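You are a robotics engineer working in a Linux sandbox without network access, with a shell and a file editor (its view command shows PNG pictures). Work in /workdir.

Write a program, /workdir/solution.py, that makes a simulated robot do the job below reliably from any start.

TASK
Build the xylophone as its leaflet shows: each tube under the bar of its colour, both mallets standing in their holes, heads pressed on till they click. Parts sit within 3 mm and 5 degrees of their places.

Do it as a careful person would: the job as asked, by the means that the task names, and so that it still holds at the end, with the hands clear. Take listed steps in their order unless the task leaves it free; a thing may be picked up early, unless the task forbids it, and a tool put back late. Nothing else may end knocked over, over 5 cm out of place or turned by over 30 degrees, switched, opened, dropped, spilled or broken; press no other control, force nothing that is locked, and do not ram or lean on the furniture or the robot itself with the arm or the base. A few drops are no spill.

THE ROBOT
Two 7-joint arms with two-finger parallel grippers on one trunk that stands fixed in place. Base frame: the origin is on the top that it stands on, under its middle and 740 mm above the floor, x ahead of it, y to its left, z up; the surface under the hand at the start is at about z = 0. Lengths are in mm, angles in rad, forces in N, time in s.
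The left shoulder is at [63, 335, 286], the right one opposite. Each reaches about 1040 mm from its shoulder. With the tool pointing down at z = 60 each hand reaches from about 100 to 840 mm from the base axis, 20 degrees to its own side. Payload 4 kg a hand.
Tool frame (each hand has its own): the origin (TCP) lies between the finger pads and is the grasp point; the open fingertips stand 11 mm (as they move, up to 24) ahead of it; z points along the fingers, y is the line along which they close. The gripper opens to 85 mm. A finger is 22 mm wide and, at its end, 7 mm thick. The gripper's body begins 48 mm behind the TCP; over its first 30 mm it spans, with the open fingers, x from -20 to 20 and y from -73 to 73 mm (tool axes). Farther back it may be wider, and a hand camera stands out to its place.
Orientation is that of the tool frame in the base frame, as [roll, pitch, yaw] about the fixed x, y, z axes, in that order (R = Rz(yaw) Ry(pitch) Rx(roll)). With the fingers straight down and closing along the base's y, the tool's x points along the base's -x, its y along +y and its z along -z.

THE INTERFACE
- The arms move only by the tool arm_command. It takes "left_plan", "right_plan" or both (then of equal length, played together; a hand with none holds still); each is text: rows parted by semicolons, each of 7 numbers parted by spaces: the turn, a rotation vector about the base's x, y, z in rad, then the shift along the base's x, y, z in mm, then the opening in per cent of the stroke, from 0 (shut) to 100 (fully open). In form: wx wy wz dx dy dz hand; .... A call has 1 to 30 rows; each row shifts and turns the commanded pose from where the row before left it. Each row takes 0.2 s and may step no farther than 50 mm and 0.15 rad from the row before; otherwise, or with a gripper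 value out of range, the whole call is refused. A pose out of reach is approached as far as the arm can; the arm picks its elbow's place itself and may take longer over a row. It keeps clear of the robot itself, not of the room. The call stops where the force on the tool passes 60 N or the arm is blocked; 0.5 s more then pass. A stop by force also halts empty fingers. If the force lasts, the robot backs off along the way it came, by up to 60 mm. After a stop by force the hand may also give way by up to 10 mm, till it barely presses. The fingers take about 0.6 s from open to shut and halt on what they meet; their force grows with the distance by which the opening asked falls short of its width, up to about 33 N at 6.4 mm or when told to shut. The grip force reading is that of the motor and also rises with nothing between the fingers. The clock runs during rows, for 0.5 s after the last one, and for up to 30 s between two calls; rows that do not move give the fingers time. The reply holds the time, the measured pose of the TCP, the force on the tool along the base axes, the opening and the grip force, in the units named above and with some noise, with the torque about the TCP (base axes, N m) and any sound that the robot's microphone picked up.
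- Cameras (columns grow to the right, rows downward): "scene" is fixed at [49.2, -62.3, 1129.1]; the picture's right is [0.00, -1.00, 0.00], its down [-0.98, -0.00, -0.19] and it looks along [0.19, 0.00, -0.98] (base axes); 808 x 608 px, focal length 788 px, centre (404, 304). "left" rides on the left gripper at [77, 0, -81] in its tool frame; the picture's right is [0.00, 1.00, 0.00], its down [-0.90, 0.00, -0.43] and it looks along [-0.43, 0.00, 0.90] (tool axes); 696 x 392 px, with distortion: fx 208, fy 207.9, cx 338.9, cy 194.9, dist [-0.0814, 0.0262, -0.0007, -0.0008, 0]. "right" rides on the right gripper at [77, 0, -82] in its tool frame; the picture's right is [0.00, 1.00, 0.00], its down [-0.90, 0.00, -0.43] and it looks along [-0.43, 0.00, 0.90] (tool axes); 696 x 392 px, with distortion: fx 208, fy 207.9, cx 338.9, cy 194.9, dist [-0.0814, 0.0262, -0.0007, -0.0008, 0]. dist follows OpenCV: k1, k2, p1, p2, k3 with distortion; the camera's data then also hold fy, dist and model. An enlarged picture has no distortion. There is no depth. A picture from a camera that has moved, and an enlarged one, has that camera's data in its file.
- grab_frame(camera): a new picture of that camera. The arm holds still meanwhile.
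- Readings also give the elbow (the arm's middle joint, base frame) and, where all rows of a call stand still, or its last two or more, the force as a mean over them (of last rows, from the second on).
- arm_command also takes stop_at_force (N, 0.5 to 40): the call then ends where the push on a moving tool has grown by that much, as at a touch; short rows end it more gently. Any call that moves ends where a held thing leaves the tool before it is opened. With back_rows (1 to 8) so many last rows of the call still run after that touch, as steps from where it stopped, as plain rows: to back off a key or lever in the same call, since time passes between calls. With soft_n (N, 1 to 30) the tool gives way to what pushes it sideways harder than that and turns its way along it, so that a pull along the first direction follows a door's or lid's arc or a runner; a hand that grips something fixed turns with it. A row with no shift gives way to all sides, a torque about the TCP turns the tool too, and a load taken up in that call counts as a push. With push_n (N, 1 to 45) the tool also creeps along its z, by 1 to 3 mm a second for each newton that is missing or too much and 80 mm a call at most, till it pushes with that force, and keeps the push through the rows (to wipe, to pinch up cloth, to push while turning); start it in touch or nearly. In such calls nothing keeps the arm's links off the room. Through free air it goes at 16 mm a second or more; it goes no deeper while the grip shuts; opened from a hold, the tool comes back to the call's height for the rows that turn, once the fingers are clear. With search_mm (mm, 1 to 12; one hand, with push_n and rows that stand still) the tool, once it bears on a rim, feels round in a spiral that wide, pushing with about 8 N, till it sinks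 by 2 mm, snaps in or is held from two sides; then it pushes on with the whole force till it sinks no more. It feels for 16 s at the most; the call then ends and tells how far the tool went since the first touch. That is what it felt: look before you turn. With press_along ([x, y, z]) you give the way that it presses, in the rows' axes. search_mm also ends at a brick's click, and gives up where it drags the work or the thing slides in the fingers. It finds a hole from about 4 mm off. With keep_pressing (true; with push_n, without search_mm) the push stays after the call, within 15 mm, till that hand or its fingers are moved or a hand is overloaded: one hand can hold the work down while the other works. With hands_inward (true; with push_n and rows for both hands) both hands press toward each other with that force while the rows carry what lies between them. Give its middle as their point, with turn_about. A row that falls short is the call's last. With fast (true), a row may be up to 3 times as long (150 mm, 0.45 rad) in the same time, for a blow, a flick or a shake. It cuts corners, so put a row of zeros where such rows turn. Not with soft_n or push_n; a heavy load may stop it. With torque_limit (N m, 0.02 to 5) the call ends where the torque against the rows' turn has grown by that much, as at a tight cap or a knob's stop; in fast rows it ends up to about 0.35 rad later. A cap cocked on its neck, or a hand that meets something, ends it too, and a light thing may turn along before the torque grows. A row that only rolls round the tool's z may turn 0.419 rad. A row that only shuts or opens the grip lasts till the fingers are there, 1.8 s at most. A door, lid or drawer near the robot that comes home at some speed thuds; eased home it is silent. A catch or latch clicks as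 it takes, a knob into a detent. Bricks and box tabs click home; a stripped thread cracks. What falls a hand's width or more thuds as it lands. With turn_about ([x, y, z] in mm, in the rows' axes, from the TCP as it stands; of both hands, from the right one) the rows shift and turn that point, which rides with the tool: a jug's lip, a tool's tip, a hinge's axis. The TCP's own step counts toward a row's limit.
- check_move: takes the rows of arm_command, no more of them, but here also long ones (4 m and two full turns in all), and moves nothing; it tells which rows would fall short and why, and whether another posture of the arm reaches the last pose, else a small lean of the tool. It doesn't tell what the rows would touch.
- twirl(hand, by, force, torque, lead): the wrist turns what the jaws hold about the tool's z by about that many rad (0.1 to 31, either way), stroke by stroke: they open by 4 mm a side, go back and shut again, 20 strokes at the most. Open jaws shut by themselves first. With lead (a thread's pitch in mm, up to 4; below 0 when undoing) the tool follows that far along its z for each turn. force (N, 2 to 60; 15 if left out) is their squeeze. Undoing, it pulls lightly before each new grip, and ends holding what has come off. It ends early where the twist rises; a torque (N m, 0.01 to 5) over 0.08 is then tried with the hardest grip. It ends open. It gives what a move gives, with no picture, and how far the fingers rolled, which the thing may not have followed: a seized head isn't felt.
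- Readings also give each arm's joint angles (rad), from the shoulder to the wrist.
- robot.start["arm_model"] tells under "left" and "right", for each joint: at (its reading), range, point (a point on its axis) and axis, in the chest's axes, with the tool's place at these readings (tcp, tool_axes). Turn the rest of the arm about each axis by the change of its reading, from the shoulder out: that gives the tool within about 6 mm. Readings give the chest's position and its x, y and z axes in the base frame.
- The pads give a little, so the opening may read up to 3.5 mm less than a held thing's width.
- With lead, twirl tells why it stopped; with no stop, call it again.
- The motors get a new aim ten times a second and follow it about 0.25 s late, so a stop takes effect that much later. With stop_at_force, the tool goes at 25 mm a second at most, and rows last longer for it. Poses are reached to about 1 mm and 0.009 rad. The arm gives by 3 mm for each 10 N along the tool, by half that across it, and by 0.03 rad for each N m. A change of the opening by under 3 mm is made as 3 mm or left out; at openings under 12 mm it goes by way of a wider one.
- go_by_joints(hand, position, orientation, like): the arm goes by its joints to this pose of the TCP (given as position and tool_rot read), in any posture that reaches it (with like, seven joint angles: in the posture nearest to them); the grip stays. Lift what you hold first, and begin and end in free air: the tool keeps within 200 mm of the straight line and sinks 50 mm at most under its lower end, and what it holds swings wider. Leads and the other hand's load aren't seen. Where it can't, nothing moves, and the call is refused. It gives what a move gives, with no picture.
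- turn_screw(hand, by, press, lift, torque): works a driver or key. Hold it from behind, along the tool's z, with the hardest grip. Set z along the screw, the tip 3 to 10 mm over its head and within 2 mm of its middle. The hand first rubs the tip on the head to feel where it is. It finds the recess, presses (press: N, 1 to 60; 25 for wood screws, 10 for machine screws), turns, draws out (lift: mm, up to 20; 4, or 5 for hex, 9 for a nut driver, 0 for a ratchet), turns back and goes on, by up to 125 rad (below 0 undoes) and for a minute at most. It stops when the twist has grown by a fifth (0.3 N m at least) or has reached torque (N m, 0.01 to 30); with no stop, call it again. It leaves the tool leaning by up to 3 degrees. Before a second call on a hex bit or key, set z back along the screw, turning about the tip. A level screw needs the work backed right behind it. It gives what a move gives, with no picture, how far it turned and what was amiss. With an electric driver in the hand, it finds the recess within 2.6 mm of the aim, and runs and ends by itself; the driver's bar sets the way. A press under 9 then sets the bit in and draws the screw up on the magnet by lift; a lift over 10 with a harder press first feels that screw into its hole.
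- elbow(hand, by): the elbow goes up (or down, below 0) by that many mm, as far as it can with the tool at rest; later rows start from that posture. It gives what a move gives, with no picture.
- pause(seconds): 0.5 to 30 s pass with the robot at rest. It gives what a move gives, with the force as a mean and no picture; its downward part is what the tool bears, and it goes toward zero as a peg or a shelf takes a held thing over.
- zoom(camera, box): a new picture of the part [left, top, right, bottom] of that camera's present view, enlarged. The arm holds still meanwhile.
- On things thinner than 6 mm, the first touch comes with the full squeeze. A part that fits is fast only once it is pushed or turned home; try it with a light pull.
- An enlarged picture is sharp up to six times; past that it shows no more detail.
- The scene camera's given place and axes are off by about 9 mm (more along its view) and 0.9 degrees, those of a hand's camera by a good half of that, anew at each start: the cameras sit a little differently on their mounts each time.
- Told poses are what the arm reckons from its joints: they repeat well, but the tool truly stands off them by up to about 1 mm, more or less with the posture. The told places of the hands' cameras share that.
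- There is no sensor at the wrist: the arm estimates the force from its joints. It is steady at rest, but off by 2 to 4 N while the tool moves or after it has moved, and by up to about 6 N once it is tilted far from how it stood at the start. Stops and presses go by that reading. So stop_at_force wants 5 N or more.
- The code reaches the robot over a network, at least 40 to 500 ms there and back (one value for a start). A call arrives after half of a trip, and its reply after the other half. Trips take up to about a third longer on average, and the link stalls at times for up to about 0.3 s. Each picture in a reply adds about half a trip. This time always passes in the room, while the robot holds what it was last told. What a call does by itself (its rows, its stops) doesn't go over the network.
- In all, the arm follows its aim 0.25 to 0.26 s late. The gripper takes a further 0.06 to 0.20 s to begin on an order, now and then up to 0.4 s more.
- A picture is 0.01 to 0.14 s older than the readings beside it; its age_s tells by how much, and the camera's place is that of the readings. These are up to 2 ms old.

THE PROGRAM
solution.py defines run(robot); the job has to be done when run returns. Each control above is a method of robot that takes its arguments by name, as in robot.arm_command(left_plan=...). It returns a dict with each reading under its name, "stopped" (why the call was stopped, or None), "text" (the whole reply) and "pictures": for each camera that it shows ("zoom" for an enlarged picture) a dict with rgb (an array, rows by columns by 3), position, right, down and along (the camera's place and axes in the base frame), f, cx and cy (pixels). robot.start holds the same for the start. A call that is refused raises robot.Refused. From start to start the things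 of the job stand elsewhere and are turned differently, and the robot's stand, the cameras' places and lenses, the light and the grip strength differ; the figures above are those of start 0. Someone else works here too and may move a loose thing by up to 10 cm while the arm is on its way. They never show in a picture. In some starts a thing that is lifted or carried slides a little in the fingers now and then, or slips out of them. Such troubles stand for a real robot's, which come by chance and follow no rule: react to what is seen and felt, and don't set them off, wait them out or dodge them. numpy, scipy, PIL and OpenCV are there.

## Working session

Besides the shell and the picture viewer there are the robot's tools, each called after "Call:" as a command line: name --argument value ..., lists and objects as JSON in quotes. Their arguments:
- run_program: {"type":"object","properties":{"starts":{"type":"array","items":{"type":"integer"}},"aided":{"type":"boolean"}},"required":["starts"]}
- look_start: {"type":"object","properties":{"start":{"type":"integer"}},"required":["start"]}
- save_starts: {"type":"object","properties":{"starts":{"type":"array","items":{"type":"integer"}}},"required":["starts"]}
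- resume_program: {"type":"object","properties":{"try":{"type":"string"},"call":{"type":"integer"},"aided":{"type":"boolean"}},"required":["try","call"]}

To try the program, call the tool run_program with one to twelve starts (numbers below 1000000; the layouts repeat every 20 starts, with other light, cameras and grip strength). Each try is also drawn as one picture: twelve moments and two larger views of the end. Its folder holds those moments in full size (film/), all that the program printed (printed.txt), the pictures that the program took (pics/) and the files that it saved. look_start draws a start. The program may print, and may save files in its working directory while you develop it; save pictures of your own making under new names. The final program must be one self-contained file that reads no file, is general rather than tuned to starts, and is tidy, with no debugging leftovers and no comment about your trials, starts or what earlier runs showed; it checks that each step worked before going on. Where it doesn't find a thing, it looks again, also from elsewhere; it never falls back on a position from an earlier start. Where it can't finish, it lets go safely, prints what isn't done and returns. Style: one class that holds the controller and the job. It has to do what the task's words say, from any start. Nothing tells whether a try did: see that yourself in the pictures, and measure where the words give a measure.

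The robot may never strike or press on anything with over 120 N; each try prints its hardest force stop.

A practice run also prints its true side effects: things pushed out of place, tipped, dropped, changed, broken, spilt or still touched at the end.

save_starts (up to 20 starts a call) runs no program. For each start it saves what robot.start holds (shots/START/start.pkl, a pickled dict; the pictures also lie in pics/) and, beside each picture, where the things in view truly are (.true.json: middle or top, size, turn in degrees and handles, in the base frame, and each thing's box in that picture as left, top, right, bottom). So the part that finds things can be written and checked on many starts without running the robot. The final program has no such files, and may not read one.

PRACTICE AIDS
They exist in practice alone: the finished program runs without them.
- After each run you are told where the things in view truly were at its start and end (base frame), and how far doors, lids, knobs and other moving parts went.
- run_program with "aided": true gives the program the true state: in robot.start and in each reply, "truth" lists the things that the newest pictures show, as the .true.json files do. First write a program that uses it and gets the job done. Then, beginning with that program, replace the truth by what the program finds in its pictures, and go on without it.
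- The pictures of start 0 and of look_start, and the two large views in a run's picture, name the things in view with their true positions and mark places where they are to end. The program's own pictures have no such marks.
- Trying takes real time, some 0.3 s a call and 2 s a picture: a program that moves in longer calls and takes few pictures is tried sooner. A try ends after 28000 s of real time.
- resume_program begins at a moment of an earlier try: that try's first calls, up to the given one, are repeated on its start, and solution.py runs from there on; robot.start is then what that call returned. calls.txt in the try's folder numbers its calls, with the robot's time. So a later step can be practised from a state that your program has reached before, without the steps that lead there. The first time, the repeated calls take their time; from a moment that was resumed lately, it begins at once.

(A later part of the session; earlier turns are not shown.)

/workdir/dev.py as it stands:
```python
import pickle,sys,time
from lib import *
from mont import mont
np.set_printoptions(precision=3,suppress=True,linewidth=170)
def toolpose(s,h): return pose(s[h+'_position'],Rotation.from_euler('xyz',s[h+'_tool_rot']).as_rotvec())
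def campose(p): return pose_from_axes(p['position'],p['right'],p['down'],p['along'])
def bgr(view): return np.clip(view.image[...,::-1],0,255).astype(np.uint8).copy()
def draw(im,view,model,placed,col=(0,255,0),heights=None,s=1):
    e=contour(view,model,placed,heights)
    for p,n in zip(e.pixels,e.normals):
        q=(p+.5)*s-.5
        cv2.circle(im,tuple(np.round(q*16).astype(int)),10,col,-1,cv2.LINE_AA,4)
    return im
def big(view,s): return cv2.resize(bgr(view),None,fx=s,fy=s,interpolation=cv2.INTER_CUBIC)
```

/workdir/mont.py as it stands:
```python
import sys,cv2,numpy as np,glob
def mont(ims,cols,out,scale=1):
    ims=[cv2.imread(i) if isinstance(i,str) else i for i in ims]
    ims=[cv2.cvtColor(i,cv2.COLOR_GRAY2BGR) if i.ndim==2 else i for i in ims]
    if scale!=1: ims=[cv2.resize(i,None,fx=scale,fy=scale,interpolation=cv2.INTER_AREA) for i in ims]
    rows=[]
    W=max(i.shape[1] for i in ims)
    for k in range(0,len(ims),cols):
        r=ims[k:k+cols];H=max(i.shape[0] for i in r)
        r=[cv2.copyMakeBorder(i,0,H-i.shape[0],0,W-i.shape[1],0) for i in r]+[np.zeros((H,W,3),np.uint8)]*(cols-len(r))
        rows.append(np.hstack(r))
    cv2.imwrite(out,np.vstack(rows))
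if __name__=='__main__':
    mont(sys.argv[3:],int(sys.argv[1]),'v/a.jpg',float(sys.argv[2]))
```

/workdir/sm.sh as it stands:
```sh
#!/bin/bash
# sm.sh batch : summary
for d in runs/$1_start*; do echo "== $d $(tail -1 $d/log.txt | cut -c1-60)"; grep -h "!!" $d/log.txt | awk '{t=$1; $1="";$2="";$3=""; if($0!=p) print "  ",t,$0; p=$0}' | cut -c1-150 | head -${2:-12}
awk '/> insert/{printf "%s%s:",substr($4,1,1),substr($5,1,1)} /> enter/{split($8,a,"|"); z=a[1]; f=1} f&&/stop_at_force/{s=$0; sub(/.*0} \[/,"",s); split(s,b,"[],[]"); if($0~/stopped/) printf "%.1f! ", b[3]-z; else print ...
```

Call:
run_program --starts '[220,221,222,223,224,225,226,227,228,229]' --aided true

```text
start 220: the program ran to its end; ended at 1216 s after 626 calls; force stops 0; side effects: none; picture: runs/019_start220/film.png
truly, at the start (base frame, mm): red resonator tube middle [317.0, -357.0, 37.0], turned -146.0 degrees; red-dot bar middle [351.0, 202.0, 6.0], turned -90.0 degrees; orange resonator tube middle [182.0, -164.0, 33.0], turned 13.0 degrees; orange-dot bar middle [404.0, 72.0, 6.0], turned -80.0 degrees; yellow resonator tube middle [278.0, -203.0, 29.0], turned 1.0 degrees; yellow-dot bar middle [501.0, 320.0, 6.0], turned -74.0 degrees; green resonator tube middle [205.0, -76.0, 24.0], turned -167.0 degrees; green-dot bar middle [342.0, 150.0, 6.0], turned -95.0 degrees; blue resonator tube middle [480.0, -178.0, 21.0], turned 116.0 degrees; blue-dot bar middle [398.0, 249.0, 6.0], turned -89.0 degrees; mallet stick middle [371.0, -416.0, 19.0], turned -93.0 degrees; mallet stick middle [368.0, -464.0, 19.0], turned -94.0 degrees; mallet head middle [413.0, -296.0, 12.0], turned -75.0 degrees; mallet head middle [488.0, -480.0, 12.0], turned -35.0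 degrees; xylophone leaflet middle [615.0, -120.0, 133.0], turned -91.0 degrees; stick rest middle [370.0, -440.0, 10.0], turned -94.0 degrees
truly, at the end (base frame, mm): red resonator tube middle [379.0, -5.0, 51.0], turned -85.0 degrees; red-dot bar middle [379.0, -5.0, 100.0], turned -91.0 degrees; orange-dot bar middle [379.0, -47.0, 100.0], turned -91.0 degrees; yellow resonator tube middle [378.0, -90.0, 59.0], turned -46.0 degrees; yellow-dot bar middle [379.0, -89.0, 100.0], turned -91.0 degrees; green resonator tube middle [378.0, -131.0, 64.0], turned -156.0 degrees; green-dot bar middle [378.0, -131.0, 100.0], turned -91.0 degrees; blue resonator tube middle [378.0, -173.0, 67.0], turned 83.0 degrees; blue-dot bar middle [378.0, -173.0, 100.0], turned -91.0 degrees; mallet stick middle [225.0, 100.0, 9.0], turned 165.0 degrees; mallet stick middle [234.0, 48.0, 9.0], turned -72.0 degrees; mallet head middle [258.0, 129.0, 12.0], turned 155.0 degrees; brown pizza-style box right front ear middle [127.0, -701.0, 2.0], turned to -0.0 degrees (shut 90.0, open 0.0); brown pizza-style box inner wall middle [245.0, -641.0, 2.0], turned to -0.0 degrees (shut 90.0, open 0.0); brown pizza-style box wall top middle [245.0, -670.0, 2.0], turned to -0.0 degrees (shut 90.0, open 0.0); brown pizza-style box front wall middle [245.0, -700.0, 2.0], turned to -0.0 degrees (shut 90.0, open 0.0)
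truly, parts that move: brown pizza-style box right front ear turns from 90 (shut) to 0 (open) degrees: -0 at the start, -0 to -0 on the way, -0 at the end; brown pizza-style box inner wall turns from 90 (shut) to 0 (open) degrees: -0 at the start, -0 to -0 on the way, -0 at the end; brown pizza-style box left front ear turns from 90 (shut) to 0 (open) degrees: -0 at the start, -0 to -0 on the way, -0 at the end; brown pizza-style box wall top turns from 90 (shut) to 0 (open) degrees: -0 at the start, -0 to -0 on the way, -0 at the end; brown pizza-style box front wall turns from 90 (shut) to 0 (open) degrees: -0 at the start, -0 to -0 on the way, -0 at the end
Setback: the orange bar is not where it was.
Setback: the orange bar is not seen between the fingers.
Setback: the first head is not seen between the fingers.
Setback: the second head is not seen between the fingers.
Setback: the frame is not where it was.
Setback: the first stick is not seen standing.
Setback: the first stick slipped out.
Setback: there is no grip on the first stick.
Setback: there is no grip on the first stick.
Setback: there is no grip on the first stick.
Setback: there is no grip on the first stick.
Setback: there is no grip on the first stick.
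Setback: there is no grip on the first stick.
Setback: there is no grip on the first stick.
Setback: there is no grip on the first stick.
Setback: there is no grip on the first stick.
Not in place: first stick, first head, second head.

start 221: the program ran to its end; ended at 1125 s after 548 calls; force stops 0; side effects: none; picture: runs/019_start221/film.png
truly, at the start (base frame, mm): red resonator tube middle [463.0, -208.0, 37.0], turned -100.0 degrees; red-dot bar middle [214.0, 34.0, 6.0], turned 0.0 degrees; orange resonator tube middle [207.0, -371.0, 33.0], turned -45.0 degrees; orange-dot bar middle [392.0, 172.0, 6.0], turned -87.0 degrees; yellow resonator tube middle [495.0, -140.0, 29.0], turned -11.0 degrees; yellow-dot bar middle [403.0, 396.0, 6.0], turned -68.0 degrees; green resonator tube middle [364.0, -233.0, 24.0], turned -124.0 degrees; green-dot bar middle [384.0, 228.0, 6.0], turned -90.0 degrees; blue resonator tube middle [188.0, -255.0, 21.0], turned -62.0 degrees; blue-dot bar middle [425.0, 297.0, 6.0], turned -70.0 degrees; mallet stick middle [429.0, -338.0, 19.0], turned -121.0 degrees; mallet stick middle [404.0, -380.0, 19.0], turned -121.0 degrees; mallet head middle [486.0, -78.0, 12.0], turned -133.0 degrees; mallet head middle [301.0, -184.0, 12.0], turned -170.0 degrees; xylophone frame middle [378.0, -10.0, 57.0], turned -90.0 degrees; xylophone leaflet middle [627.0, 4.0, 133.0], turned -89.0 degrees
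truly, at the end (base frame, mm): red resonator tube middle [379.0, 96.0, 51.0], turned -102.0 degrees; red-dot bar middle [377.0, 95.0, 100.0], turned -90.0 degrees; orange resonator tube middle [378.0, 53.0, 55.0], turned 179.0 degrees; orange-dot bar middle [432.0, 357.0, 6.0], turned 45.0 degrees; yellow resonator tube middle [378.0, 11.0, 59.0], turned -25.0 degrees; yellow-dot bar middle [379.0, 11.0, 100.0], turned -90.0 degrees; green resonator tube middle [378.0, -31.0, 64.0], turned -96.0 degrees; green-dot bar middle [378.0, -31.0, 100.0], turned -90.0 degrees; blue resonator tube middle [379.0, -73.0, 67.0], turned 130.0 degrees; blue-dot bar middle [379.0, -72.0, 100.0], turned -90.0 degrees; mallet stick middle [429.0, -338.0, 19.0], turned -121.0 degrees; mallet stick middle [404.0, -380.0, 19.0], turned -121.0 degrees; mallet head middle [486.0, -78.0, 12.0], turned -133.0 degrees; mallet head middle [301.0, -184.0, 12.0], turned -170.0 degrees; yellow plug middle [223.0, 624.0, 6.0], turned 148.0 degrees; brown pizza-style box right front ear middle [127.0, -601.0, 2.0], turned to -0.0 degrees (shut 90.0, open 0.0)
truly, parts that move: brown pizza-style box right front ear turns from 90 (shut) to 0 (open) degrees: -0 at the start, -0 to -0 on the way, -0 at the end; brown pizza-style box right side turns from 90 (shut) to 0 (open) degrees: 0 at the start, 0 to 0 on the way, 0 at the end; brown pizza-style box left front ear turns from 90 (shut) to 0 (open) degrees: -0 at the start, -0 to -0 on the way, -0 at the end; brown pizza-style box front wall turns from 90 (shut) to 0 (open) degrees: -0 at the start, -0 to -0 on the way, -0 at the end; brown pizza-style box wall top turns from 90 (shut) to 0 (open) degrees: -0 at the start, -0 to -0 on the way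, -0 at the end; brown pizza-style box inner wall turns from 90 (shut) to 0 (open) degrees: -0 at the start, -0 to -0 on the way, -0 at the end
Setback: the blue tube is not where it was.
Setback: the yellow bar does not sit.
Setback: the orange bar does not sit.
Setback: there is no room to set the orange bar down.
Not in place: orange bar, first stick, second stick, first head, second head.

start 222: the program ran to its end; ended at 2317 s after 1052 calls; force stops 0; side effects: none; picture: runs/019_start222/film.png
truly, at the start (base frame, mm): red resonator tube middle [211.0, -265.0, 37.0], turned -58.0 degrees; red-dot bar middle [337.0, 284.0, 6.0], turned -81.0 degrees; orange resonator tube middle [240.0, -34.0, 33.0], turned 11.0 degrees; orange-dot bar middle [151.0, 26.0, 6.0], turned 156.0 degrees; yellow resonator tube middle [318.0, -236.0, 29.0], turned 141.0 degrees; yellow-dot bar middle [439.0, 428.0, 6.0], turned -99.0 degrees; green resonator tube middle [422.0, -221.0, 24.0], turned 175.0 degrees; green-dot bar middle [381.0, 205.0, 6.0], turned 96.0 degrees; blue resonator tube middle [477.0, 109.0, 21.0], turned -98.0 degrees; blue-dot bar middle [540.0, 280.0, 6.0], turned 100.0 degrees; mallet stick middle [346.0, -334.0, 19.0], turned -58.0 degrees; mallet stick middle [371.0, -376.0, 19.0], turned -59.0 degrees; mallet head middle [213.0, -112.0, 12.0], turned -29.0 degrees; mallet head middle [277.0, 101.0, 12.0], turned 4.0 degrees; stick rest middle [359.0, -355.0, 10.0], turned -58.0 degrees; xylophone frame middle [378.0, -10.0, 57.0], turned -90.0 degrees
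truly, at the end (base frame, mm): red resonator tube middle [378.0, 95.0, 51.0], turned -165.0 degrees; red-dot bar middle [378.0, 96.0, 100.0], turned -90.0 degrees; orange resonator tube middle [378.0, 54.0, 55.0], turned 14.0 degrees; orange-dot bar middle [377.0, 54.0, 100.0], turned -90.0 degrees; yellow resonator tube middle [379.0, 12.0, 59.0], turned 77.0 degrees; yellow-dot bar middle [378.0, 11.0, 100.0], turned -90.0 degrees; green resonator tube middle [378.0, -31.0, 64.0], turned 171.0 degrees; green-dot bar middle [377.0, -31.0, 100.0], turned 90.0 degrees; blue resonator tube middle [378.0, -73.0, 67.0], turned -115.0 degrees; blue-dot bar middle [378.0, -72.0, 100.0], turned 90.0 degrees; mallet stick middle [411.0, -125.0, 116.0], turned 175.0 degrees; mallet stick middle [346.0, -125.0, 116.0], turned 153.0 degrees; mallet head middle [346.0, -125.0, 199.0], turned -59.0 degrees; mallet head middle [411.0, -124.0, 199.0], turned -116.0 degrees; yellow plug middle [223.0, 624.0, 6.0], turned 148.0 degrees; brown pizza-style box right front ear middle [127.0, -601.0, 2.0], turned to -0.0 degrees (shut 90.0, open 0.0)
truly, parts that move: brown pizza-style box right front ear turns from 90 (shut) to 0 (open) degrees: -0 at the start, -0 to -0 on the way, -0 at the end; brown pizza-style box right side turns from 90 (shut) to 0 (open) degrees: 0 at the start, 0 to 0 on the way, 0 at the end; brown pizza-style box left front ear turns from 90 (shut) to 0 (open) degrees: -0 at the start, -0 to -0 on the way, -0 at the end; brown pizza-style box front wall turns from 90 (shut) to 0 (open) degrees: -0 at the start, -0 to -0 on the way, -0 at the end; brown pizza-style box wall top turns from 90 (shut) to 0 (open) degrees: -0 at the start, -0 to -0 on the way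, -0 at the end; brown pizza-style box inner wall turns from 90 (shut) to 0 (open) degrees: -0 at the start, -0 to -0 on the way, -0 at the end
Setback: there is no grip on the first stick.
Setback: there is no grip on the first stick.
Setback: there is no grip on the first stick.
Setback: there is no grip on the first stick.
Setback: there is no grip on the first stick.
Setback: there is no grip on the first stick.
Setback: there is no grip on the first stick.
Setback: the first stick is not in sight.
Setback: there is no grip on the first stick.
Setback: there is no grip on the first stick.
Not in place: first stick, second stick.

start 223: the program ran to its end; ended at 2589 s after 1363 calls; force stops 0; side effects: none; picture: runs/019_start223/film.png
truly, at the start (base frame, mm): red resonator tube middle [149.0, -619.0, 37.0], turned -51.0 degrees; red-dot bar middle [305.0, -104.0, 6.0], turned -94.0 degrees; orange resonator tube middle [219.0, -479.0, 33.0], turned -8.0 degrees; orange-dot bar middle [262.0, -227.0, 6.0], turned -99.0 degrees; yellow resonator tube middle [297.0, -644.0, 29.0], turned -96.0 degrees; yellow-dot bar middle [370.0, 31.0, 6.0], turned 86.0 degrees; green resonator tube middle [198.0, -298.0, 24.0], turned -127.0 degrees; green-dot bar middle [348.0, -167.0, 6.0], turned -91.0 degrees; blue resonator tube middle [247.0, -645.0, 21.0], turned 78.0 degrees; blue-dot bar middle [362.0, -39.0, 6.0], turned -84.0 degrees; mallet stick middle [463.0, -754.0, 19.0], turned -106.0 degrees; mallet stick middle [450.0, -801.0, 19.0], turned -106.0 degrees; mallet head middle [350.0, -742.0, 12.0], turned 97.0 degrees; mallet head middle [213.0, -593.0, 12.0], turned -57.0 degrees; blue patch lead middle [432.0, 129.0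, 3.0]; purple patch lead middle [353.0, 130.0, 3.0]
truly, at the end (base frame, mm): red-dot bar middle [329.0, -305.0, 100.0], turned -90.0 degrees; orange-dot bar middle [329.0, -347.0, 100.0], turned -90.0 degrees; yellow resonator tube middle [329.0, -389.0, 59.0], turned -108.0 degrees; yellow-dot bar middle [329.0, -388.0, 100.0], turned 90.0 degrees; green-dot bar middle [329.0, -431.0, 100.0], turned -90.0 degrees; blue resonator tube middle [328.0, -472.0, 67.0], turned 75.0 degrees; blue-dot bar middle [328.0, -473.0, 100.0], turned -90.0 degrees; mallet stick middle [296.0, -525.0, 116.0], turned 9.0 degrees; mallet stick middle [360.0, -525.0, 116.0], turned -27.0 degrees; mallet head middle [296.0, -525.0, 199.0], turned 141.0 degrees; mallet head middle [361.0, -525.0, 199.0], turned -39.0 degrees
truly, parts that move: brown pizza-style box inner wall turns from 90 (shut) to 0 (open) degrees: -0 at the start, -0 to -0 on the way, -0 at the end; brown pizza-style box left front ear turns from 90 (shut) to 0 (open) degrees: -0 at the start, -0 to -0 on the way, -0 at the end; brown pizza-style box wall top turns from 90 (shut) to 0 (open) degrees: -0 at the start, -0 to -0 on the way, -0 at the end
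Setback: the second stick is not in sight.
Setback: the second stick is not in sight.
Setback: the second stick is not in sight.
Setback: the second stick is not in sight.
Setback: the second stick is not in sight.
Setback: the second stick is not in sight.
Setback: the second stick is not in sight.
Setback: the second stick is not in sight.
Setback: the second stick is not in sight.
Setback: the second stick is not in sight.
Not in place: first stick, second stick.

start 224: the program ran to its end; ended at 2914 s after 1393 calls; force stops 0; side effects: none; picture: runs/019_start224/film.png
truly, at the start (base frame, mm): red resonator tube middle [432.0, -223.0, 37.0], turned 6.0 degrees; red-dot bar middle [357.0, 345.0, 6.0], turned -93.0 degrees; orange resonator tube middle [358.0, -235.0, 33.0], turned 99.0 degrees; orange-dot bar middle [82.0, 120.0, 6.0], turned 112.0 degrees; yellow resonator tube middle [223.0, 101.0, 29.0], turned 71.0 degrees; yellow-dot bar middle [478.0, 469.0, 6.0], turned -84.0 degrees; green resonator tube middle [368.0, -154.0, 24.0], turned -15.0 degrees; green-dot bar middle [255.0, 239.0, 6.0], turned 116.0 degrees; blue resonator tube middle [129.0, 20.0, 21.0], turned -148.0 degrees; blue-dot bar middle [267.0, 432.0, 6.0], turned -64.0 degrees; mallet stick middle [411.0, -297.0, 19.0], turned -96.0 degrees; mallet stick middle [406.0, -345.0, 19.0], turned -96.0 degrees; mallet head middle [186.0, -115.0, 12.0], turned -112.0 degrees; mallet head middle [236.0, -147.0, 12.0], turned -107.0 degrees; xylophone leaflet middle [570.0, 52.0, 133.0], turned -89.0 degrees; xylophone frame middle [328.0, 40.0, 57.0], turned -90.0 degrees
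truly, at the end (base frame, mm): red resonator tube middle [328.0, 145.0, 51.0], turned 7.0 degrees; red-dot bar middle [327.0, 145.0, 100.0], turned -91.0 degrees; orange resonator tube middle [328.0, 104.0, 55.0], turned 100.0 degrees; orange-dot bar middle [328.0, 103.0, 100.0], turned 90.0 degrees; yellow resonator tube middle [328.0, 61.0, 59.0], turned 15.0 degrees; yellow-dot bar middle [328.0, 61.0, 100.0], turned -90.0 degrees; green resonator tube middle [328.0, 20.0, 64.0], turned 0.0 degrees; green-dot bar middle [328.0, 18.0, 100.0], turned 90.0 degrees; blue resonator tube middle [328.0, -22.0, 67.0], turned -105.0 degrees; blue-dot bar middle [327.0, -22.0, 100.0], turned -90.0 degrees; mallet stick middle [296.0, -75.0, 116.0], turned 40.0 degrees; mallet stick middle [360.0, -75.0, 116.0], turned 35.0 degrees; mallet head middle [360.0, -75.0, 199.0], turned -141.0 degrees; mallet head middle [296.0, -75.0, 199.0], turned -94.0 degrees; yellow plug middle [173.0, 674.0, 6.0], turned 148.0 degrees; brown pizza-style box middle [195.0, -653.0, 2.0], turned -180.0 degrees
truly, parts that move: brown pizza-style box right side turns from 90 (shut) to 0 (open) degrees: 0 at the start, 0 to 0 on the way, 0 at the end; brown pizza-style box left side turns from 90 (shut) to 0 (open) degrees: 0 at the start, 0 to 0 on the way, 0 at the end; brown pizza-style box left front ear turns from 90 (shut) to 0 (open) degrees: -0 at the start, -0 to -0 on the way, -0 at the end; brown pizza-style box front wall turns from 90 (shut) to 0 (open) degrees: -0 at the start, -0 to -0 on the way, -0 at the end; brown pizza-style box inner wall turns from 90 (shut) to 0 (open) degrees: -0 at the start, -0 to -0 on the way, -0 at the end
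Setback: the second stick is not in sight.
Setback: the second stick is not in sight.
Setback: the second stick is not in sight.
Setback: the second stick is not in sight.
Setback: the second stick is not in sight.
Setback: the second stick is not in sight.
Setback: the second stick is not in sight.
Setback: the second stick is not in sight.
Setback: the second stick is not in sight.
Setback: the second stick is not in sight.
Not in place: first stick, second stick.

start 225: the program ran to its end; ended at 1389 s after 833 calls; force stops 2, the hardest at 60 N; side effects: none; picture: runs/019_start225/film.png
truly, at the start (base frame, mm): red resonator tube middle [371.0, -429.0, 37.0], turned 104.0 degrees; red-dot bar middle [365.0, 277.0, 6.0], turned -96.0 degrees; orange resonator tube middle [488.0, -29.0, 33.0], turned 65.0 degrees; orange-dot bar middle [221.0, -55.0, 6.0], turned -163.0 degrees; yellow resonator tube middle [552.0, -192.0, 29.0], turned 12.0 degrees; yellow-dot bar middle [428.0, 406.0, 6.0], turned -83.0 degrees; green resonator tube middle [139.0, -172.0, 24.0], turned -146.0 degrees; green-dot bar middle [310.0, 204.0, 6.0], turned -100.0 degrees; blue resonator tube middle [418.0, -229.0, 21.0], turned -104.0 degrees; blue-dot bar middle [417.0, 338.0, 6.0], turned -96.0 degrees; mallet stick middle [408.0, -326.0, 19.0], turned -90.0 degrees; mallet stick middle [408.0, -374.0, 19.0], turned -90.0 degrees; mallet head middle [356.0, -218.0, 12.0], turned 37.0 degrees; mallet head middle [254.0, -195.0, 12.0], turned -9.0 degrees; stick rest middle [408.0, -350.0, 10.0], turned -90.0 degrees; xylophone leaflet middle [625.0, 60.0, 133.0], turned -90.0 degrees
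truly, at the end (base frame, mm): red resonator tube middle [372.0, 90.0, 51.0], turned -179.0 degrees; red-dot bar middle [372.0, 90.0, 100.0], turned -88.0 degrees; orange resonator tube middle [374.0, 48.0, 55.0], turned 97.0 degrees; orange-dot bar middle [374.0, 48.0, 100.0], turned -89.0 degrees; yellow resonator tube middle [376.0, 6.0, 59.0], turned 76.0 degrees; yellow-dot bar middle [374.0, 6.0, 100.0], turned -89.0 degrees; green resonator tube middle [376.0, -36.0, 64.0], turned -143.0 degrees; green-dot bar middle [375.0, -36.0, 100.0], turned -89.0 degrees; blue resonator tube middle [378.0, -78.0, 67.0], turned 19.0 degrees; blue-dot bar middle [377.0, -78.0, 100.0], turned -89.0 degrees; mallet stick middle [347.0, -132.0, 116.0], turned 173.0 degrees; mallet stick middle [404.0, -200.0, 9.0], turned -80.0 degrees; mallet head middle [322.0, -218.0, 12.0], turned -80.0 degrees; mallet head middle [347.0, -132.0, 199.0], turned 23.0 degrees; brown pizza-style box right front ear middle [127.0, -601.0, 2.0], turned to -0.0 degrees (shut 90.0, open 0.0); brown pizza-style box right side middle [127.0, -703.0, 2.0], turned to 0.0 degrees (shut 90.0, open 0.0)
truly, parts that move: brown pizza-style box right front ear turns from 90 (shut) to 0 (open) degrees: -0 at the start, -0 to -0 on the way, -0 at the end; brown pizza-style box right side turns from 90 (shut) to 0 (open) degrees: 0 at the start, 0 to 0 on the way, 0 at the end; brown pizza-style box left front ear turns from 90 (shut) to 0 (open) degrees: -0 at the start, -0 to -0 on the way, -0 at the end; brown pizza-style box front wall turns from 90 (shut) to 0 (open) degrees: -0 at the start, -0 to -0 on the way, -0 at the end; brown pizza-style box wall top turns from 90 (shut) to 0 (open) degrees: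 -0 at the start, -0 to -0 on the way, -0 at the end; brown pizza-style box inner wall turns from 90 (shut) to 0 (open) degrees: -0 at the start, -0 to -0 on the way, -0 at the end
Setback: the blue tube is not where it was.
Setback: the frame is not where it was.
Setback: the first stick is not seen standing.
Setback: the right hand was stopped.
Setback: the right hand was stopped.
Setback: the first stick does not sit.
Setback: the first stick does not go in.
Setback: the first stick does not sit.
Setback: the first stick does not sit.
Setback: the first stick slipped out.
Setback: the first head is not where it was.
Setback: the first head is not seen between the fingers.
Setback: the first head is not where it was.
Setback: the first head slipped out.
Setback: the first head is not where it was.
Setback: the first head is not where it was.
Not in place: first head.

start 226: the program ran to its end; ended at 4403 s after 2095 calls; force stops 0; side effects: none; picture: runs/019_start226/film.png
truly, at the start (base frame, mm): red resonator tube middle [372.0, -349.0, 37.0], turned 121.0 degrees; red-dot bar middle [410.0, 192.0, 6.0], turned -92.0 degrees; orange resonator tube middle [407.0, -296.0, 33.0], turned 99.0 degrees; orange-dot bar middle [411.0, 83.0, 6.0], turned -89.0 degrees; yellow resonator tube middle [272.0, -74.0, 29.0], turned 39.0 degrees; yellow-dot bar middle [406.0, 304.0, 6.0], turned -87.0 degrees; green resonator tube middle [207.0, -166.0, 24.0], turned 46.0 degrees; green-dot bar middle [367.0, 137.0, 6.0], turned -86.0 degrees; blue resonator tube middle [487.0, 6.0, 21.0], turned -142.0 degrees; blue-dot bar middle [379.0, 249.0, 6.0], turned -85.0 degrees; mallet stick middle [433.0, -431.0, 19.0], turned -83.0 degrees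; mallet stick middle [439.0, -479.0, 19.0], turned -83.0 degrees; mallet head middle [538.0, -366.0, 12.0], turned 46.0 degrees; mallet head middle [324.0, -508.0, 12.0], turned -94.0 degrees; stick rest middle [436.0, -455.0, 10.0], turned -83.0 degrees; xylophone leaflet middle [632.0, -110.0, 133.0], turned -90.0 degrees
truly, at the end (base frame, mm): red resonator tube middle [378.0, -5.0, 51.0], turned -178.0 degrees; red-dot bar middle [379.0, -5.0, 100.0], turned -90.0 degrees; orange resonator tube middle [378.0, -47.0, 55.0], turned 135.0 degrees; orange-dot bar middle [379.0, -46.0, 100.0], turned -90.0 degrees; yellow resonator tube middle [378.0, -88.0, 59.0], turned -8.0 degrees; yellow-dot bar middle [379.0, -88.0, 100.0], turned -90.0 degrees; green resonator tube middle [378.0, -131.0, 64.0], turned 67.0 degrees; green-dot bar middle [379.0, -131.0, 100.0], turned -90.0 degrees; blue resonator tube middle [379.0, -172.0, 67.0], turned -158.0 degrees; blue-dot bar middle [379.0, -173.0, 100.0], turned -90.0 degrees; mallet stick middle [346.0, -225.0, 116.0], turned 177.0 degrees; mallet stick middle [409.0, -225.0, 116.0], turned 137.0 degrees; mallet head middle [346.0, -225.0, 199.0], turned 1.0 degrees; mallet head middle [409.0, -225.0, 199.0], turned -49.0 degrees; brown pizza-style box right front ear middle [127.0, -701.0, 2.0], turned to -0.0 degrees (shut 90.0, open 0.0); brown pizza-style box inner wall middle [245.0, -641.0, 2.0], turned to -0.0 degrees (shut 90.0, open 0.0)
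truly, parts that move: brown pizza-style box right front ear turns from 90 (shut) to 0 (open) degrees: -0 at the start, -0 to -0 on the way, -0 at the end; brown pizza-style box inner wall turns from 90 (shut) to 0 (open) degrees: -0 at the start, -0 to -0 on the way, -0 at the end; brown pizza-style box left front ear turns from 90 (shut) to 0 (open) degrees: -0 at the start, -0 to -0 on the way, -0 at the end; brown pizza-style box wall top turns from 90 (shut) to 0 (open) degrees: -0 at the start, -0 to -0 on the way, -0 at the end
Setback: the yellow bar slipped out.
Setback: the red bar slipped out.
Setback: the second stick is not in sight.
Setback: the second stick is not in sight.
Setback: the second stick is not in sight.
Setback: the second stick is not in sight.
Setback: the second stick is not in sight.
Setback: the second stick is not in sight.
Setback: the second stick is not in sight.
Setback: there is no grip on the first stick.
Setback: the first stick is not in sight.
Setback: the first stick is not in sight.
Setback: the first stick is not in sight.
Setback: the first stick is not in sight.
Setback: the first stick is not in sight.
Setback: there is no grip on the first stick.
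Setback: there is no grip on the first stick.
Setback: the first stick is not in sight.
Setback: the first stick is not in sight.
Not in place: first stick, second stick.

start 227: the program ran to its end; ended at 2380 s after 1060 calls; force stops 0; side effects: none; picture: runs/019_start227/film.png
truly, at the start (base frame, mm): red resonator tube middle [376.0, -258.0, 37.0], turned -170.0 degrees; red-dot bar middle [438.0, 238.0, 6.0], turned -90.0 degrees; orange resonator tube middle [192.0, -420.0, 33.0], turned -157.0 degrees; orange-dot bar middle [151.0, -65.0, 6.0], turned 127.0 degrees; yellow resonator tube middle [142.0, -205.0, 29.0], turned 12.0 degrees; yellow-dot bar middle [450.0, 364.0, 6.0], turned -92.0 degrees; green resonator tube middle [300.0, -272.0, 24.0], turned 161.0 degrees; green-dot bar middle [258.0, 127.0, 6.0], turned -73.0 degrees; blue resonator tube middle [576.0, -338.0, 21.0], turned 102.0 degrees; blue-dot bar middle [237.0, 261.0, 6.0], turned -90.0 degrees; mallet stick middle [339.0, -373.0, 19.0], turned -76.0 degrees; mallet stick middle [350.0, -420.0, 19.0], turned -77.0 degrees; mallet head middle [212.0, -192.0, 12.0], turned 59.0 degrees; mallet head middle [221.0, -292.0, 12.0], turned -43.0 degrees; xylophone leaflet middle [535.0, -78.0, 133.0], turned -84.0 degrees; xylophone frame middle [328.0, -60.0, 57.0], turned -90.0 degrees
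truly, at the end (base frame, mm): red resonator tube middle [328.0, 45.0, 51.0], turned -127.0 degrees; red-dot bar middle [329.0, 44.0, 100.0], turned -90.0 degrees; orange resonator tube middle [328.0, 3.0, 55.0], turned -45.0 degrees; orange-dot bar middle [329.0, 3.0, 100.0], turned -90.0 degrees; yellow-dot bar middle [329.0, -40.0, 100.0], turned -90.0 degrees; green resonator tube middle [328.0, -81.0, 64.0], turned -172.0 degrees; green-dot bar middle [329.0, -82.0, 100.0], turned -90.0 degrees; blue-dot bar middle [329.0, -124.0, 100.0], turned -90.0 degrees; mallet stick middle [361.0, -174.0, 116.0], turned 164.0 degrees; mallet stick middle [296.0, -174.0, 116.0], turned 151.0 degrees; mallet head middle [296.0, -174.0, 199.0], turned -46.0 degrees; mallet head middle [361.0, -174.0, 199.0], turned -30.0 degrees; brown pizza-style box front wall middle [195.0, -650.0, 2.0], turned to -0.0 degrees (shut 90.0, open 0.0); brown pizza-style box wall top middle [195.0, -620.0, 2.0], turned to -0.0 degrees (shut 90.0, open 0.0); brown pizza-style box right front ear middle [77.0, -651.0, 2.0], turned to -0.0 degrees (shut 90.0, open 0.0); brown pizza-style box inner wall middle [195.0, -591.0, 2.0], turned to -0.0 degrees (shut 90.0, open 0.0)
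truly, parts that move: brown pizza-style box front wall turns from 90 (shut) to 0 (open) degrees: -0 at the start, -0 to -0 on the way, -0 at the end; brown pizza-style box wall top turns from 90 (shut) to 0 (open) degrees: -0 at the start, -0 to -0 on the way, -0 at the end; brown pizza-style box left front ear turns from 90 (shut) to 0 (open) degrees: -0 at the start, -0 to -0 on the way, -0 at the end; brown pizza-style box inner wall turns from 90 (shut) to 0 (open) degrees: -0 at the start, -0 to -0 on the way, -0 at the end; brown pizza-style box right front ear turns from 90 (shut) to 0 (open) degrees: -0 at the start, -0 to -0 on the way, -0 at the end
Setback: the blue bar is not where it was.
Setback: the green bar slipped out.
Setback: there is no grip on the first stick.
Setback: there is no grip on the first stick.
Setback: there is no grip on the first stick.
Setback: the first stick is not in sight.
Setback: there is no grip on the first stick.
Setback: there is no grip on the first stick.
Setback: the first stick is not in sight.
Setback: there is no grip on the first stick.
Setback: there is no grip on the first stick.
Setback: there is no grip on the first stick.
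Not in place: first stick, second stick.

start 228: the program ran to its end; ended at 794 s after 524 calls; force stops 0; side effects: none; picture: runs/019_start228/film.png
truly, at the start (base frame, mm): red resonator tube middle [201.0, -675.0, 37.0], turned -89.0 degrees; red-dot bar middle [384.0, -7.0, 6.0], turned -88.0 degrees; orange resonator tube middle [393.0, -512.0, 33.0], turned 81.0 degrees; orange-dot bar middle [219.0, -128.0, 6.0], turned 98.0 degrees; yellow resonator tube middle [267.0, -499.0, 29.0], turned -160.0 degrees; yellow-dot bar middle [357.0, 128.0, 6.0], turned -87.0 degrees; green resonator tube middle [173.0, -265.0, 24.0], turned -142.0 degrees; green-dot bar middle [353.0, -60.0, 6.0], turned -87.0 degrees; blue resonator tube middle [318.0, -715.0, 21.0], turned 59.0 degrees; blue-dot bar middle [349.0, 61.0, 6.0], turned -89.0 degrees; mallet stick middle [357.0, -602.0, 19.0], turned -79.0 degrees; mallet stick middle [366.0, -649.0, 19.0], turned -80.0 degrees; mallet head middle [449.0, -707.0, 12.0], turned -100.0 degrees; mallet head middle [230.0, -599.0, 12.0], turned 44.0 degrees; xylophone leaflet middle [582.0, -309.0, 133.0], turned -90.0 degrees; brown pizza-style box inner wall middle [195.0, -841.0, 2.0], turned to -0.0 degrees (shut 90.0, open 0.0)
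truly, at the end (base frame, mm): red resonator tube middle [328.0, -205.0, 51.0], turned 31.0 degrees; red-dot bar middle [328.0, -204.0, 100.0], turned -90.0 degrees; orange resonator tube middle [327.0, -247.0, 55.0], turned 169.0 degrees; orange-dot bar middle [327.0, -246.0, 100.0], turned 89.0 degrees; yellow resonator tube middle [329.0, -289.0, 59.0], turned -174.0 degrees; yellow-dot bar middle [328.0, -288.0, 100.0], turned -91.0 degrees; green resonator tube middle [329.0, -330.0, 64.0], turned -168.0 degrees; green-dot bar middle [328.0, -330.0, 100.0], turned -90.0 degrees; blue resonator tube middle [328.0, -373.0, 67.0], turned 104.0 degrees; blue-dot bar middle [328.0, -372.0, 100.0], turned -90.0 degrees; mallet stick middle [389.0, -35.0, 9.0], turned 168.0 degrees; mallet stick middle [360.0, -424.0, 116.0], turned 62.0 degrees; mallet head middle [407.0, 47.0, 12.0], turned -7.0 degrees; mallet head middle [360.0, -424.0, 199.0], turned 45.0 degrees; brown pizza-style box inner wall middle [195.0, -841.0, 2.0], turned to -0.0 degrees (shut 90.0, open 0.0); stick rest middle [361.0, -625.0, 10.0], turned -80.0 degrees
truly, parts that move: brown pizza-style box inner wall turns from 90 (shut) to 0 (open) degrees: -0 at the start, -0 to -0 on the way, -0 at the end; brown pizza-style box left front ear turns from 90 (shut) to 0 (open) degrees: -0 at the start, -0 to -0 on the way, -0 at the end
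Setback: the second head is not seen between the fingers.
Setback: the second head slipped out.
Setback: the second head is not where it was.
Setback: the second head is not where it was.
Setback: the second head is not where it was.
Setback: the second head is not where it was.
Setback: the second head is not where it was.
Setback: the second head is not where it was.
Setback: the second head is not where it was.
Setback: the second head is not where it was.
Not in place: second head.

start 229: the program ran to its end; ended at 2784 s after 1348 calls; force stops 0; side effects: none; picture: runs/019_start229/film.png
truly, at the start (base frame, mm): red resonator tube middle [603.0, -375.0, 37.0], turned -6.0 degrees; red-dot bar middle [298.0, 192.0, 6.0], turned -84.0 degrees; orange resonator tube middle [164.0, -371.0, 33.0], turned 152.0 degrees; orange-dot bar middle [159.0, -22.0, 6.0], turned 1.0 degrees; yellow resonator tube middle [421.0, -333.0, 29.0], turned -3.0 degrees; yellow-dot bar middle [486.0, 319.0, 6.0], turned -93.0 degrees; green resonator tube middle [241.0, -73.0, 24.0], turned 29.0 degrees; green-dot bar middle [375.0, 85.0, 6.0], turned -110.0 degrees; blue resonator tube middle [267.0, -313.0, 21.0], turned -92.0 degrees; blue-dot bar middle [394.0, 265.0, 6.0], turned -86.0 degrees; mallet stick middle [428.0, -429.0, 19.0], turned -76.0 degrees; mallet stick middle [440.0, -477.0, 19.0], turned -76.0 degrees; mallet head middle [168.0, -245.0, 12.0], turned 31.0 degrees; mallet head middle [331.0, -333.0, 12.0], turned 117.0 degrees; xylophone leaflet middle [615.0, -112.0, 133.0], turned -91.0 degrees; xylophone frame middle [378.0, -110.0, 57.0], turned -90.0 degrees
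truly, at the end (base frame, mm): red resonator tube middle [379.0, -6.0, 51.0], turned 131.0 degrees; red-dot bar middle [379.0, -4.0, 100.0], turned -90.0 degrees; orange-dot bar middle [379.0, -47.0, 100.0], turned 90.0 degrees; yellow resonator tube middle [378.0, -89.0, 59.0], turned 55.0 degrees; yellow-dot bar middle [379.0, -88.0, 100.0], turned -90.0 degrees; green resonator tube middle [378.0, -131.0, 64.0], turned 30.0 degrees; green-dot bar middle [379.0, -131.0, 100.0], turned -90.0 degrees; blue resonator tube middle [378.0, -173.0, 67.0], turned -15.0 degrees; blue-dot bar middle [379.0, -173.0, 100.0], turned 90.0 degrees; mallet stick middle [347.0, -225.0, 116.0], turned 176.0 degrees; mallet stick middle [411.0, -225.0, 116.0], turned 136.0 degrees; mallet head middle [410.0, -225.0, 199.0], turned -14.0 degrees; mallet head middle [347.0, -225.0, 199.0], turned 131.0 degrees; brown pizza-style box right front ear middle [127.0, -701.0, 2.0], turned to -0.0 degrees (shut 90.0, open 0.0); brown pizza-style box inner wall middle [245.0, -641.0, 2.0], turned to -0.0 degrees (shut 90.0, open 0.0); brown pizza-style box wall top middle [245.0, -670.0, 2.0], turned to -0.0 degrees (shut 90.0, open 0.0)
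truly, parts that move: brown pizza-style box right front ear turns from 90 (shut) to 0 (open) degrees: -0 at the start, -0 to -0 on the way, -0 at the end; brown pizza-style box inner wall turns from 90 (shut) to 0 (open) degrees: -0 at the start, -0 to -0 on the way, -0 at the end; brown pizza-style box left front ear turns from 90 (shut) to 0 (open) degrees: -0 at the start, -0 to -0 on the way, -0 at the end; brown pizza-style box wall top turns from 90 (shut) to 0 (open) degrees: -0 at the start, -0 to -0 on the way, -0 at the end
Setback: there is no grip on the first stick.
Setback: there is no grip on the first stick.
Setback: there is no grip on the first stick.
Setback: the first stick is not in sight.
Setback: the first stick is not in sight.
Setback: there is no grip on the first stick.
Setback: there is no grip on the first stick.
Setback: the first stick is not in sight.
Setback: the first stick is not in sight.
Setback: the first stick is not in sight.
Not in place: first stick, second stick.
```

```bash
cd /workdir; ./sm.sh 019 6; cat rv.py; cat vw.py
```

```text
== runs/019_start220 1215.8  end 1316.6936464309692 166.370619378 169
   430.9    RuntimeError('the orange bar is not where it was')
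   511.9    RuntimeError('the orange bar is not seen between the fingers')
   686.4    RuntimeError('the first head is not seen between the fingers')
   737.3    RuntimeError('the second head is not seen between the fingers')
   768.6    RuntimeError('the frame is not where it was')
   795.8    RuntimeError('the first stick is not seen standing')
bt:. gt:. yt:. ot:. rt:. bb:. gb:. yb:. rb:-3.2! ob:. ob:. fs:. ss:. fh:. snap12 sh:. snap17 fh:fh:
== runs/019_start221 1124.9  end 1425.803859949112 326.963238362 138
   130.9    RuntimeError('the blue tube is not where it was')
   455.0    RuntimeError('the yellow bar does not sit')
   501.8    RuntimeError('the orange bar does not sit')
   865.1    RuntimeError('there is no room to set the orange bar down')
gt:. yt:. ot:. rt:. bt:. bb:. gb:. yb:. ob:. rb:. 
== runs/019_start222 2316.8  end 2478.9777982234955 303.619915005 299
   1049.7    RuntimeError('there is no grip on the first stick')
   2052.1    RuntimeError('the first stick is not in sight')
   2168.3    RuntimeError('there is no grip on the first stick')
bt:. gt:. yt:. ot:. rt:. bb:. gb:. yb:. ob:. rb:. fs:. ss:. sh:. snap17 fh:. snap17 
== runs/019_start223 2589.0  end 2504.9300405979156 234.593041993 392
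   831.7    RuntimeError('the second stick is not in sight')
bt:. gt:. yt:. ot:. rt:. bb:. gb:. yb:. ob:. rb:. fs:. ss:. fh:. snap12 sh:. snap17 
== runs/019_start224 2913.0  end 2787.8739771842957 231.45273517 392
   987.7    RuntimeError('the second stick is not in sight')
bt:. gt:. yt:. ot:. rt:. bb:. gb:. yb:. ob:. rb:. fs:. ss:. fh:. snap12 sh:. snap17 
== runs/019_start225 1388.8  end 1719.7489755153656 184.045359109 215
   125.2    RuntimeError('the blue tube is not where it was')
   606.9    RuntimeError('the frame is not where it was')
   634.9    RuntimeError('the first stick is not seen standing')
   638.5    RuntimeError('the right hand was stopped')
   782.5    RuntimeError('the first stick does not sit')
   872.9    RuntimeError('the first stick does not go in')
gt:. yt:. ot:. rt:. bt:. bb:. gb:. yb:. ob:. rb:. fs:. ss:. fh:. snap17 . . fh:fs:. . . fs:-1.1! -1.1! -1.5! -1.5! -1.6! -1.7! -1.7! -1.6! fs:. fs:0.1! . fs:. sh:. snap12 fh:fh:
== runs/019_start226 4402.2  end 3898.16525888443 452.043833177 599
   361.9    RuntimeError('the yellow bar slipped out')
   453.4    RuntimeError('the red bar slipped out')
   1120.8    RuntimeError('the second stick is not in sight')
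   2568.3    RuntimeError('there is no grip on the first stick')
   2779.6    RuntimeError('the first stick is not in sight')
   3771.9    RuntimeError('there is no grip on the first stick')
bt:. gt:. yt:. ot:. rt:. bb:. gb:. yb:ob:. yb:. rb:. fs:-0.8! -1.2! . ss:-1.0! . fh:. snap12 sh:. snap12 
== runs/019_start227 2379.3  end 2427.444517850876 306.581101479 298
   333.8    RuntimeError('the blue bar is not where it was')
   372.2    RuntimeError('the green bar slipped out')
   964.4    RuntimeError('there is no grip on the first stick')
   1478.2    RuntimeError('the first stick is not in sight')
   1597.5    RuntimeError('there is no grip on the first stick')
   1975.6    RuntimeError('the first stick is not in sight')
bt:. gt:. yt:. ot:. rt:. yb:. ob:-0.1! . rb:. bb:0.3! . gb:. fs:. ss:. fh:. snap17 sh:0.2! . snap12 
== runs/019_start228  794.0  end 930.83926653862 113.354865074 143
   531.0    RuntimeError('the second head is not seen between the fingers')
   535.9    RuntimeError('the second head slipped out')
   568.0    RuntimeError('the second head is not where it was')
bt:. gt:. yt:. ot:. rt:. bb:. gb:. yb:. ob:. rb:. fs:. ss:. fh:. snap12 sh:. snap17 
== runs/019_start229 2783.3  end 2640.95401096344 237.980307363 380
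   994.1    RuntimeError('there is no grip on the first stick')
   1583.6    RuntimeError('the first stick is not in sight')
   1968.2    RuntimeError('there is no grip on the first stick')
   2365.8    RuntimeError('the first stick is not in sight')
bt:. gt:. yt:. ot:. rt:. bb:. gb:. yb:. ob:. rb:. fs:. ss:. fh:. snap12 sh:. snap17 
from dev import *
import glob,types
def run_dir(n): return sorted(glob.glob('runs/*'+n))[-1]
def load(n): return pickle.load(open(run_dir(n)+'/views.pkl','rb'))
def view(V,i):
    v=V[i];r=make_view(dict(v['pic'],rgb=cv2.imdecode(v['jpg'],1)[...,::-1]),v['lens'],v['gap']);r.index=i;return r
def model_of(kind,colour):
    return FRAME if kind=='frame' else [p.model for s in kit() for p in s if p.model.kind==kind and p.model.colour==colour][0]
def snap(n,clock):
    S=[pickle.loads(s) for s in pickle.load(open(run_dir(n)+'/snaps.pkl','rb'))]
    s=min(S,key=lambda s:abs(s['clock']-clock));j=XylophoneBuilder.__new__(XylophoneBuilder);vars(j).update(s);return j
"""python vw.py run_dir idx... : montage of logged views with fitted edges"""
import sys,pickle,cv2,numpy as np
from mont import mont
def load(d): return pickle.load(open(d+'/views.pkl','rb'))
if __name__=='__main__':
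    import glob
    d=glob.glob('runs/*'+sys.argv[1])[-1] if not sys.argv[1].startswith('runs') else sys.argv[1]
    V,F=load(d);ims=[];args=sys.argv[2:];raw='raw' in args;big='big' in args
    for i in [int(a) for a in args if a.lstrip('-').isdigit()]:
        i%=len(V);im=cv2.imdecode(V[i]['jpg'],1)
        if big: im=cv2.resize(im,None,fx=2,fy=2,interpolation=cv2.INTER_CUBIC)
        s=2 if big else 1
        for k,f in enumerate([f for f in F if f[0]==i]):
            if raw: break
            for p in f[6]: cv2.circle(im,tuple(np.round(((p+.5)*s-.5)*16).astype(int)),12,[(0,255,0),(255,0,255),(0,255,255),(255,255,0)][k%4],-1,cv2.LINE_AA,4)
        cv2.putText(im,str(i),(5,20),0,.7,(0,0,255),2);ims.append(im)
    mont(ims,1 if big else 2,'v/a.jpg')
```

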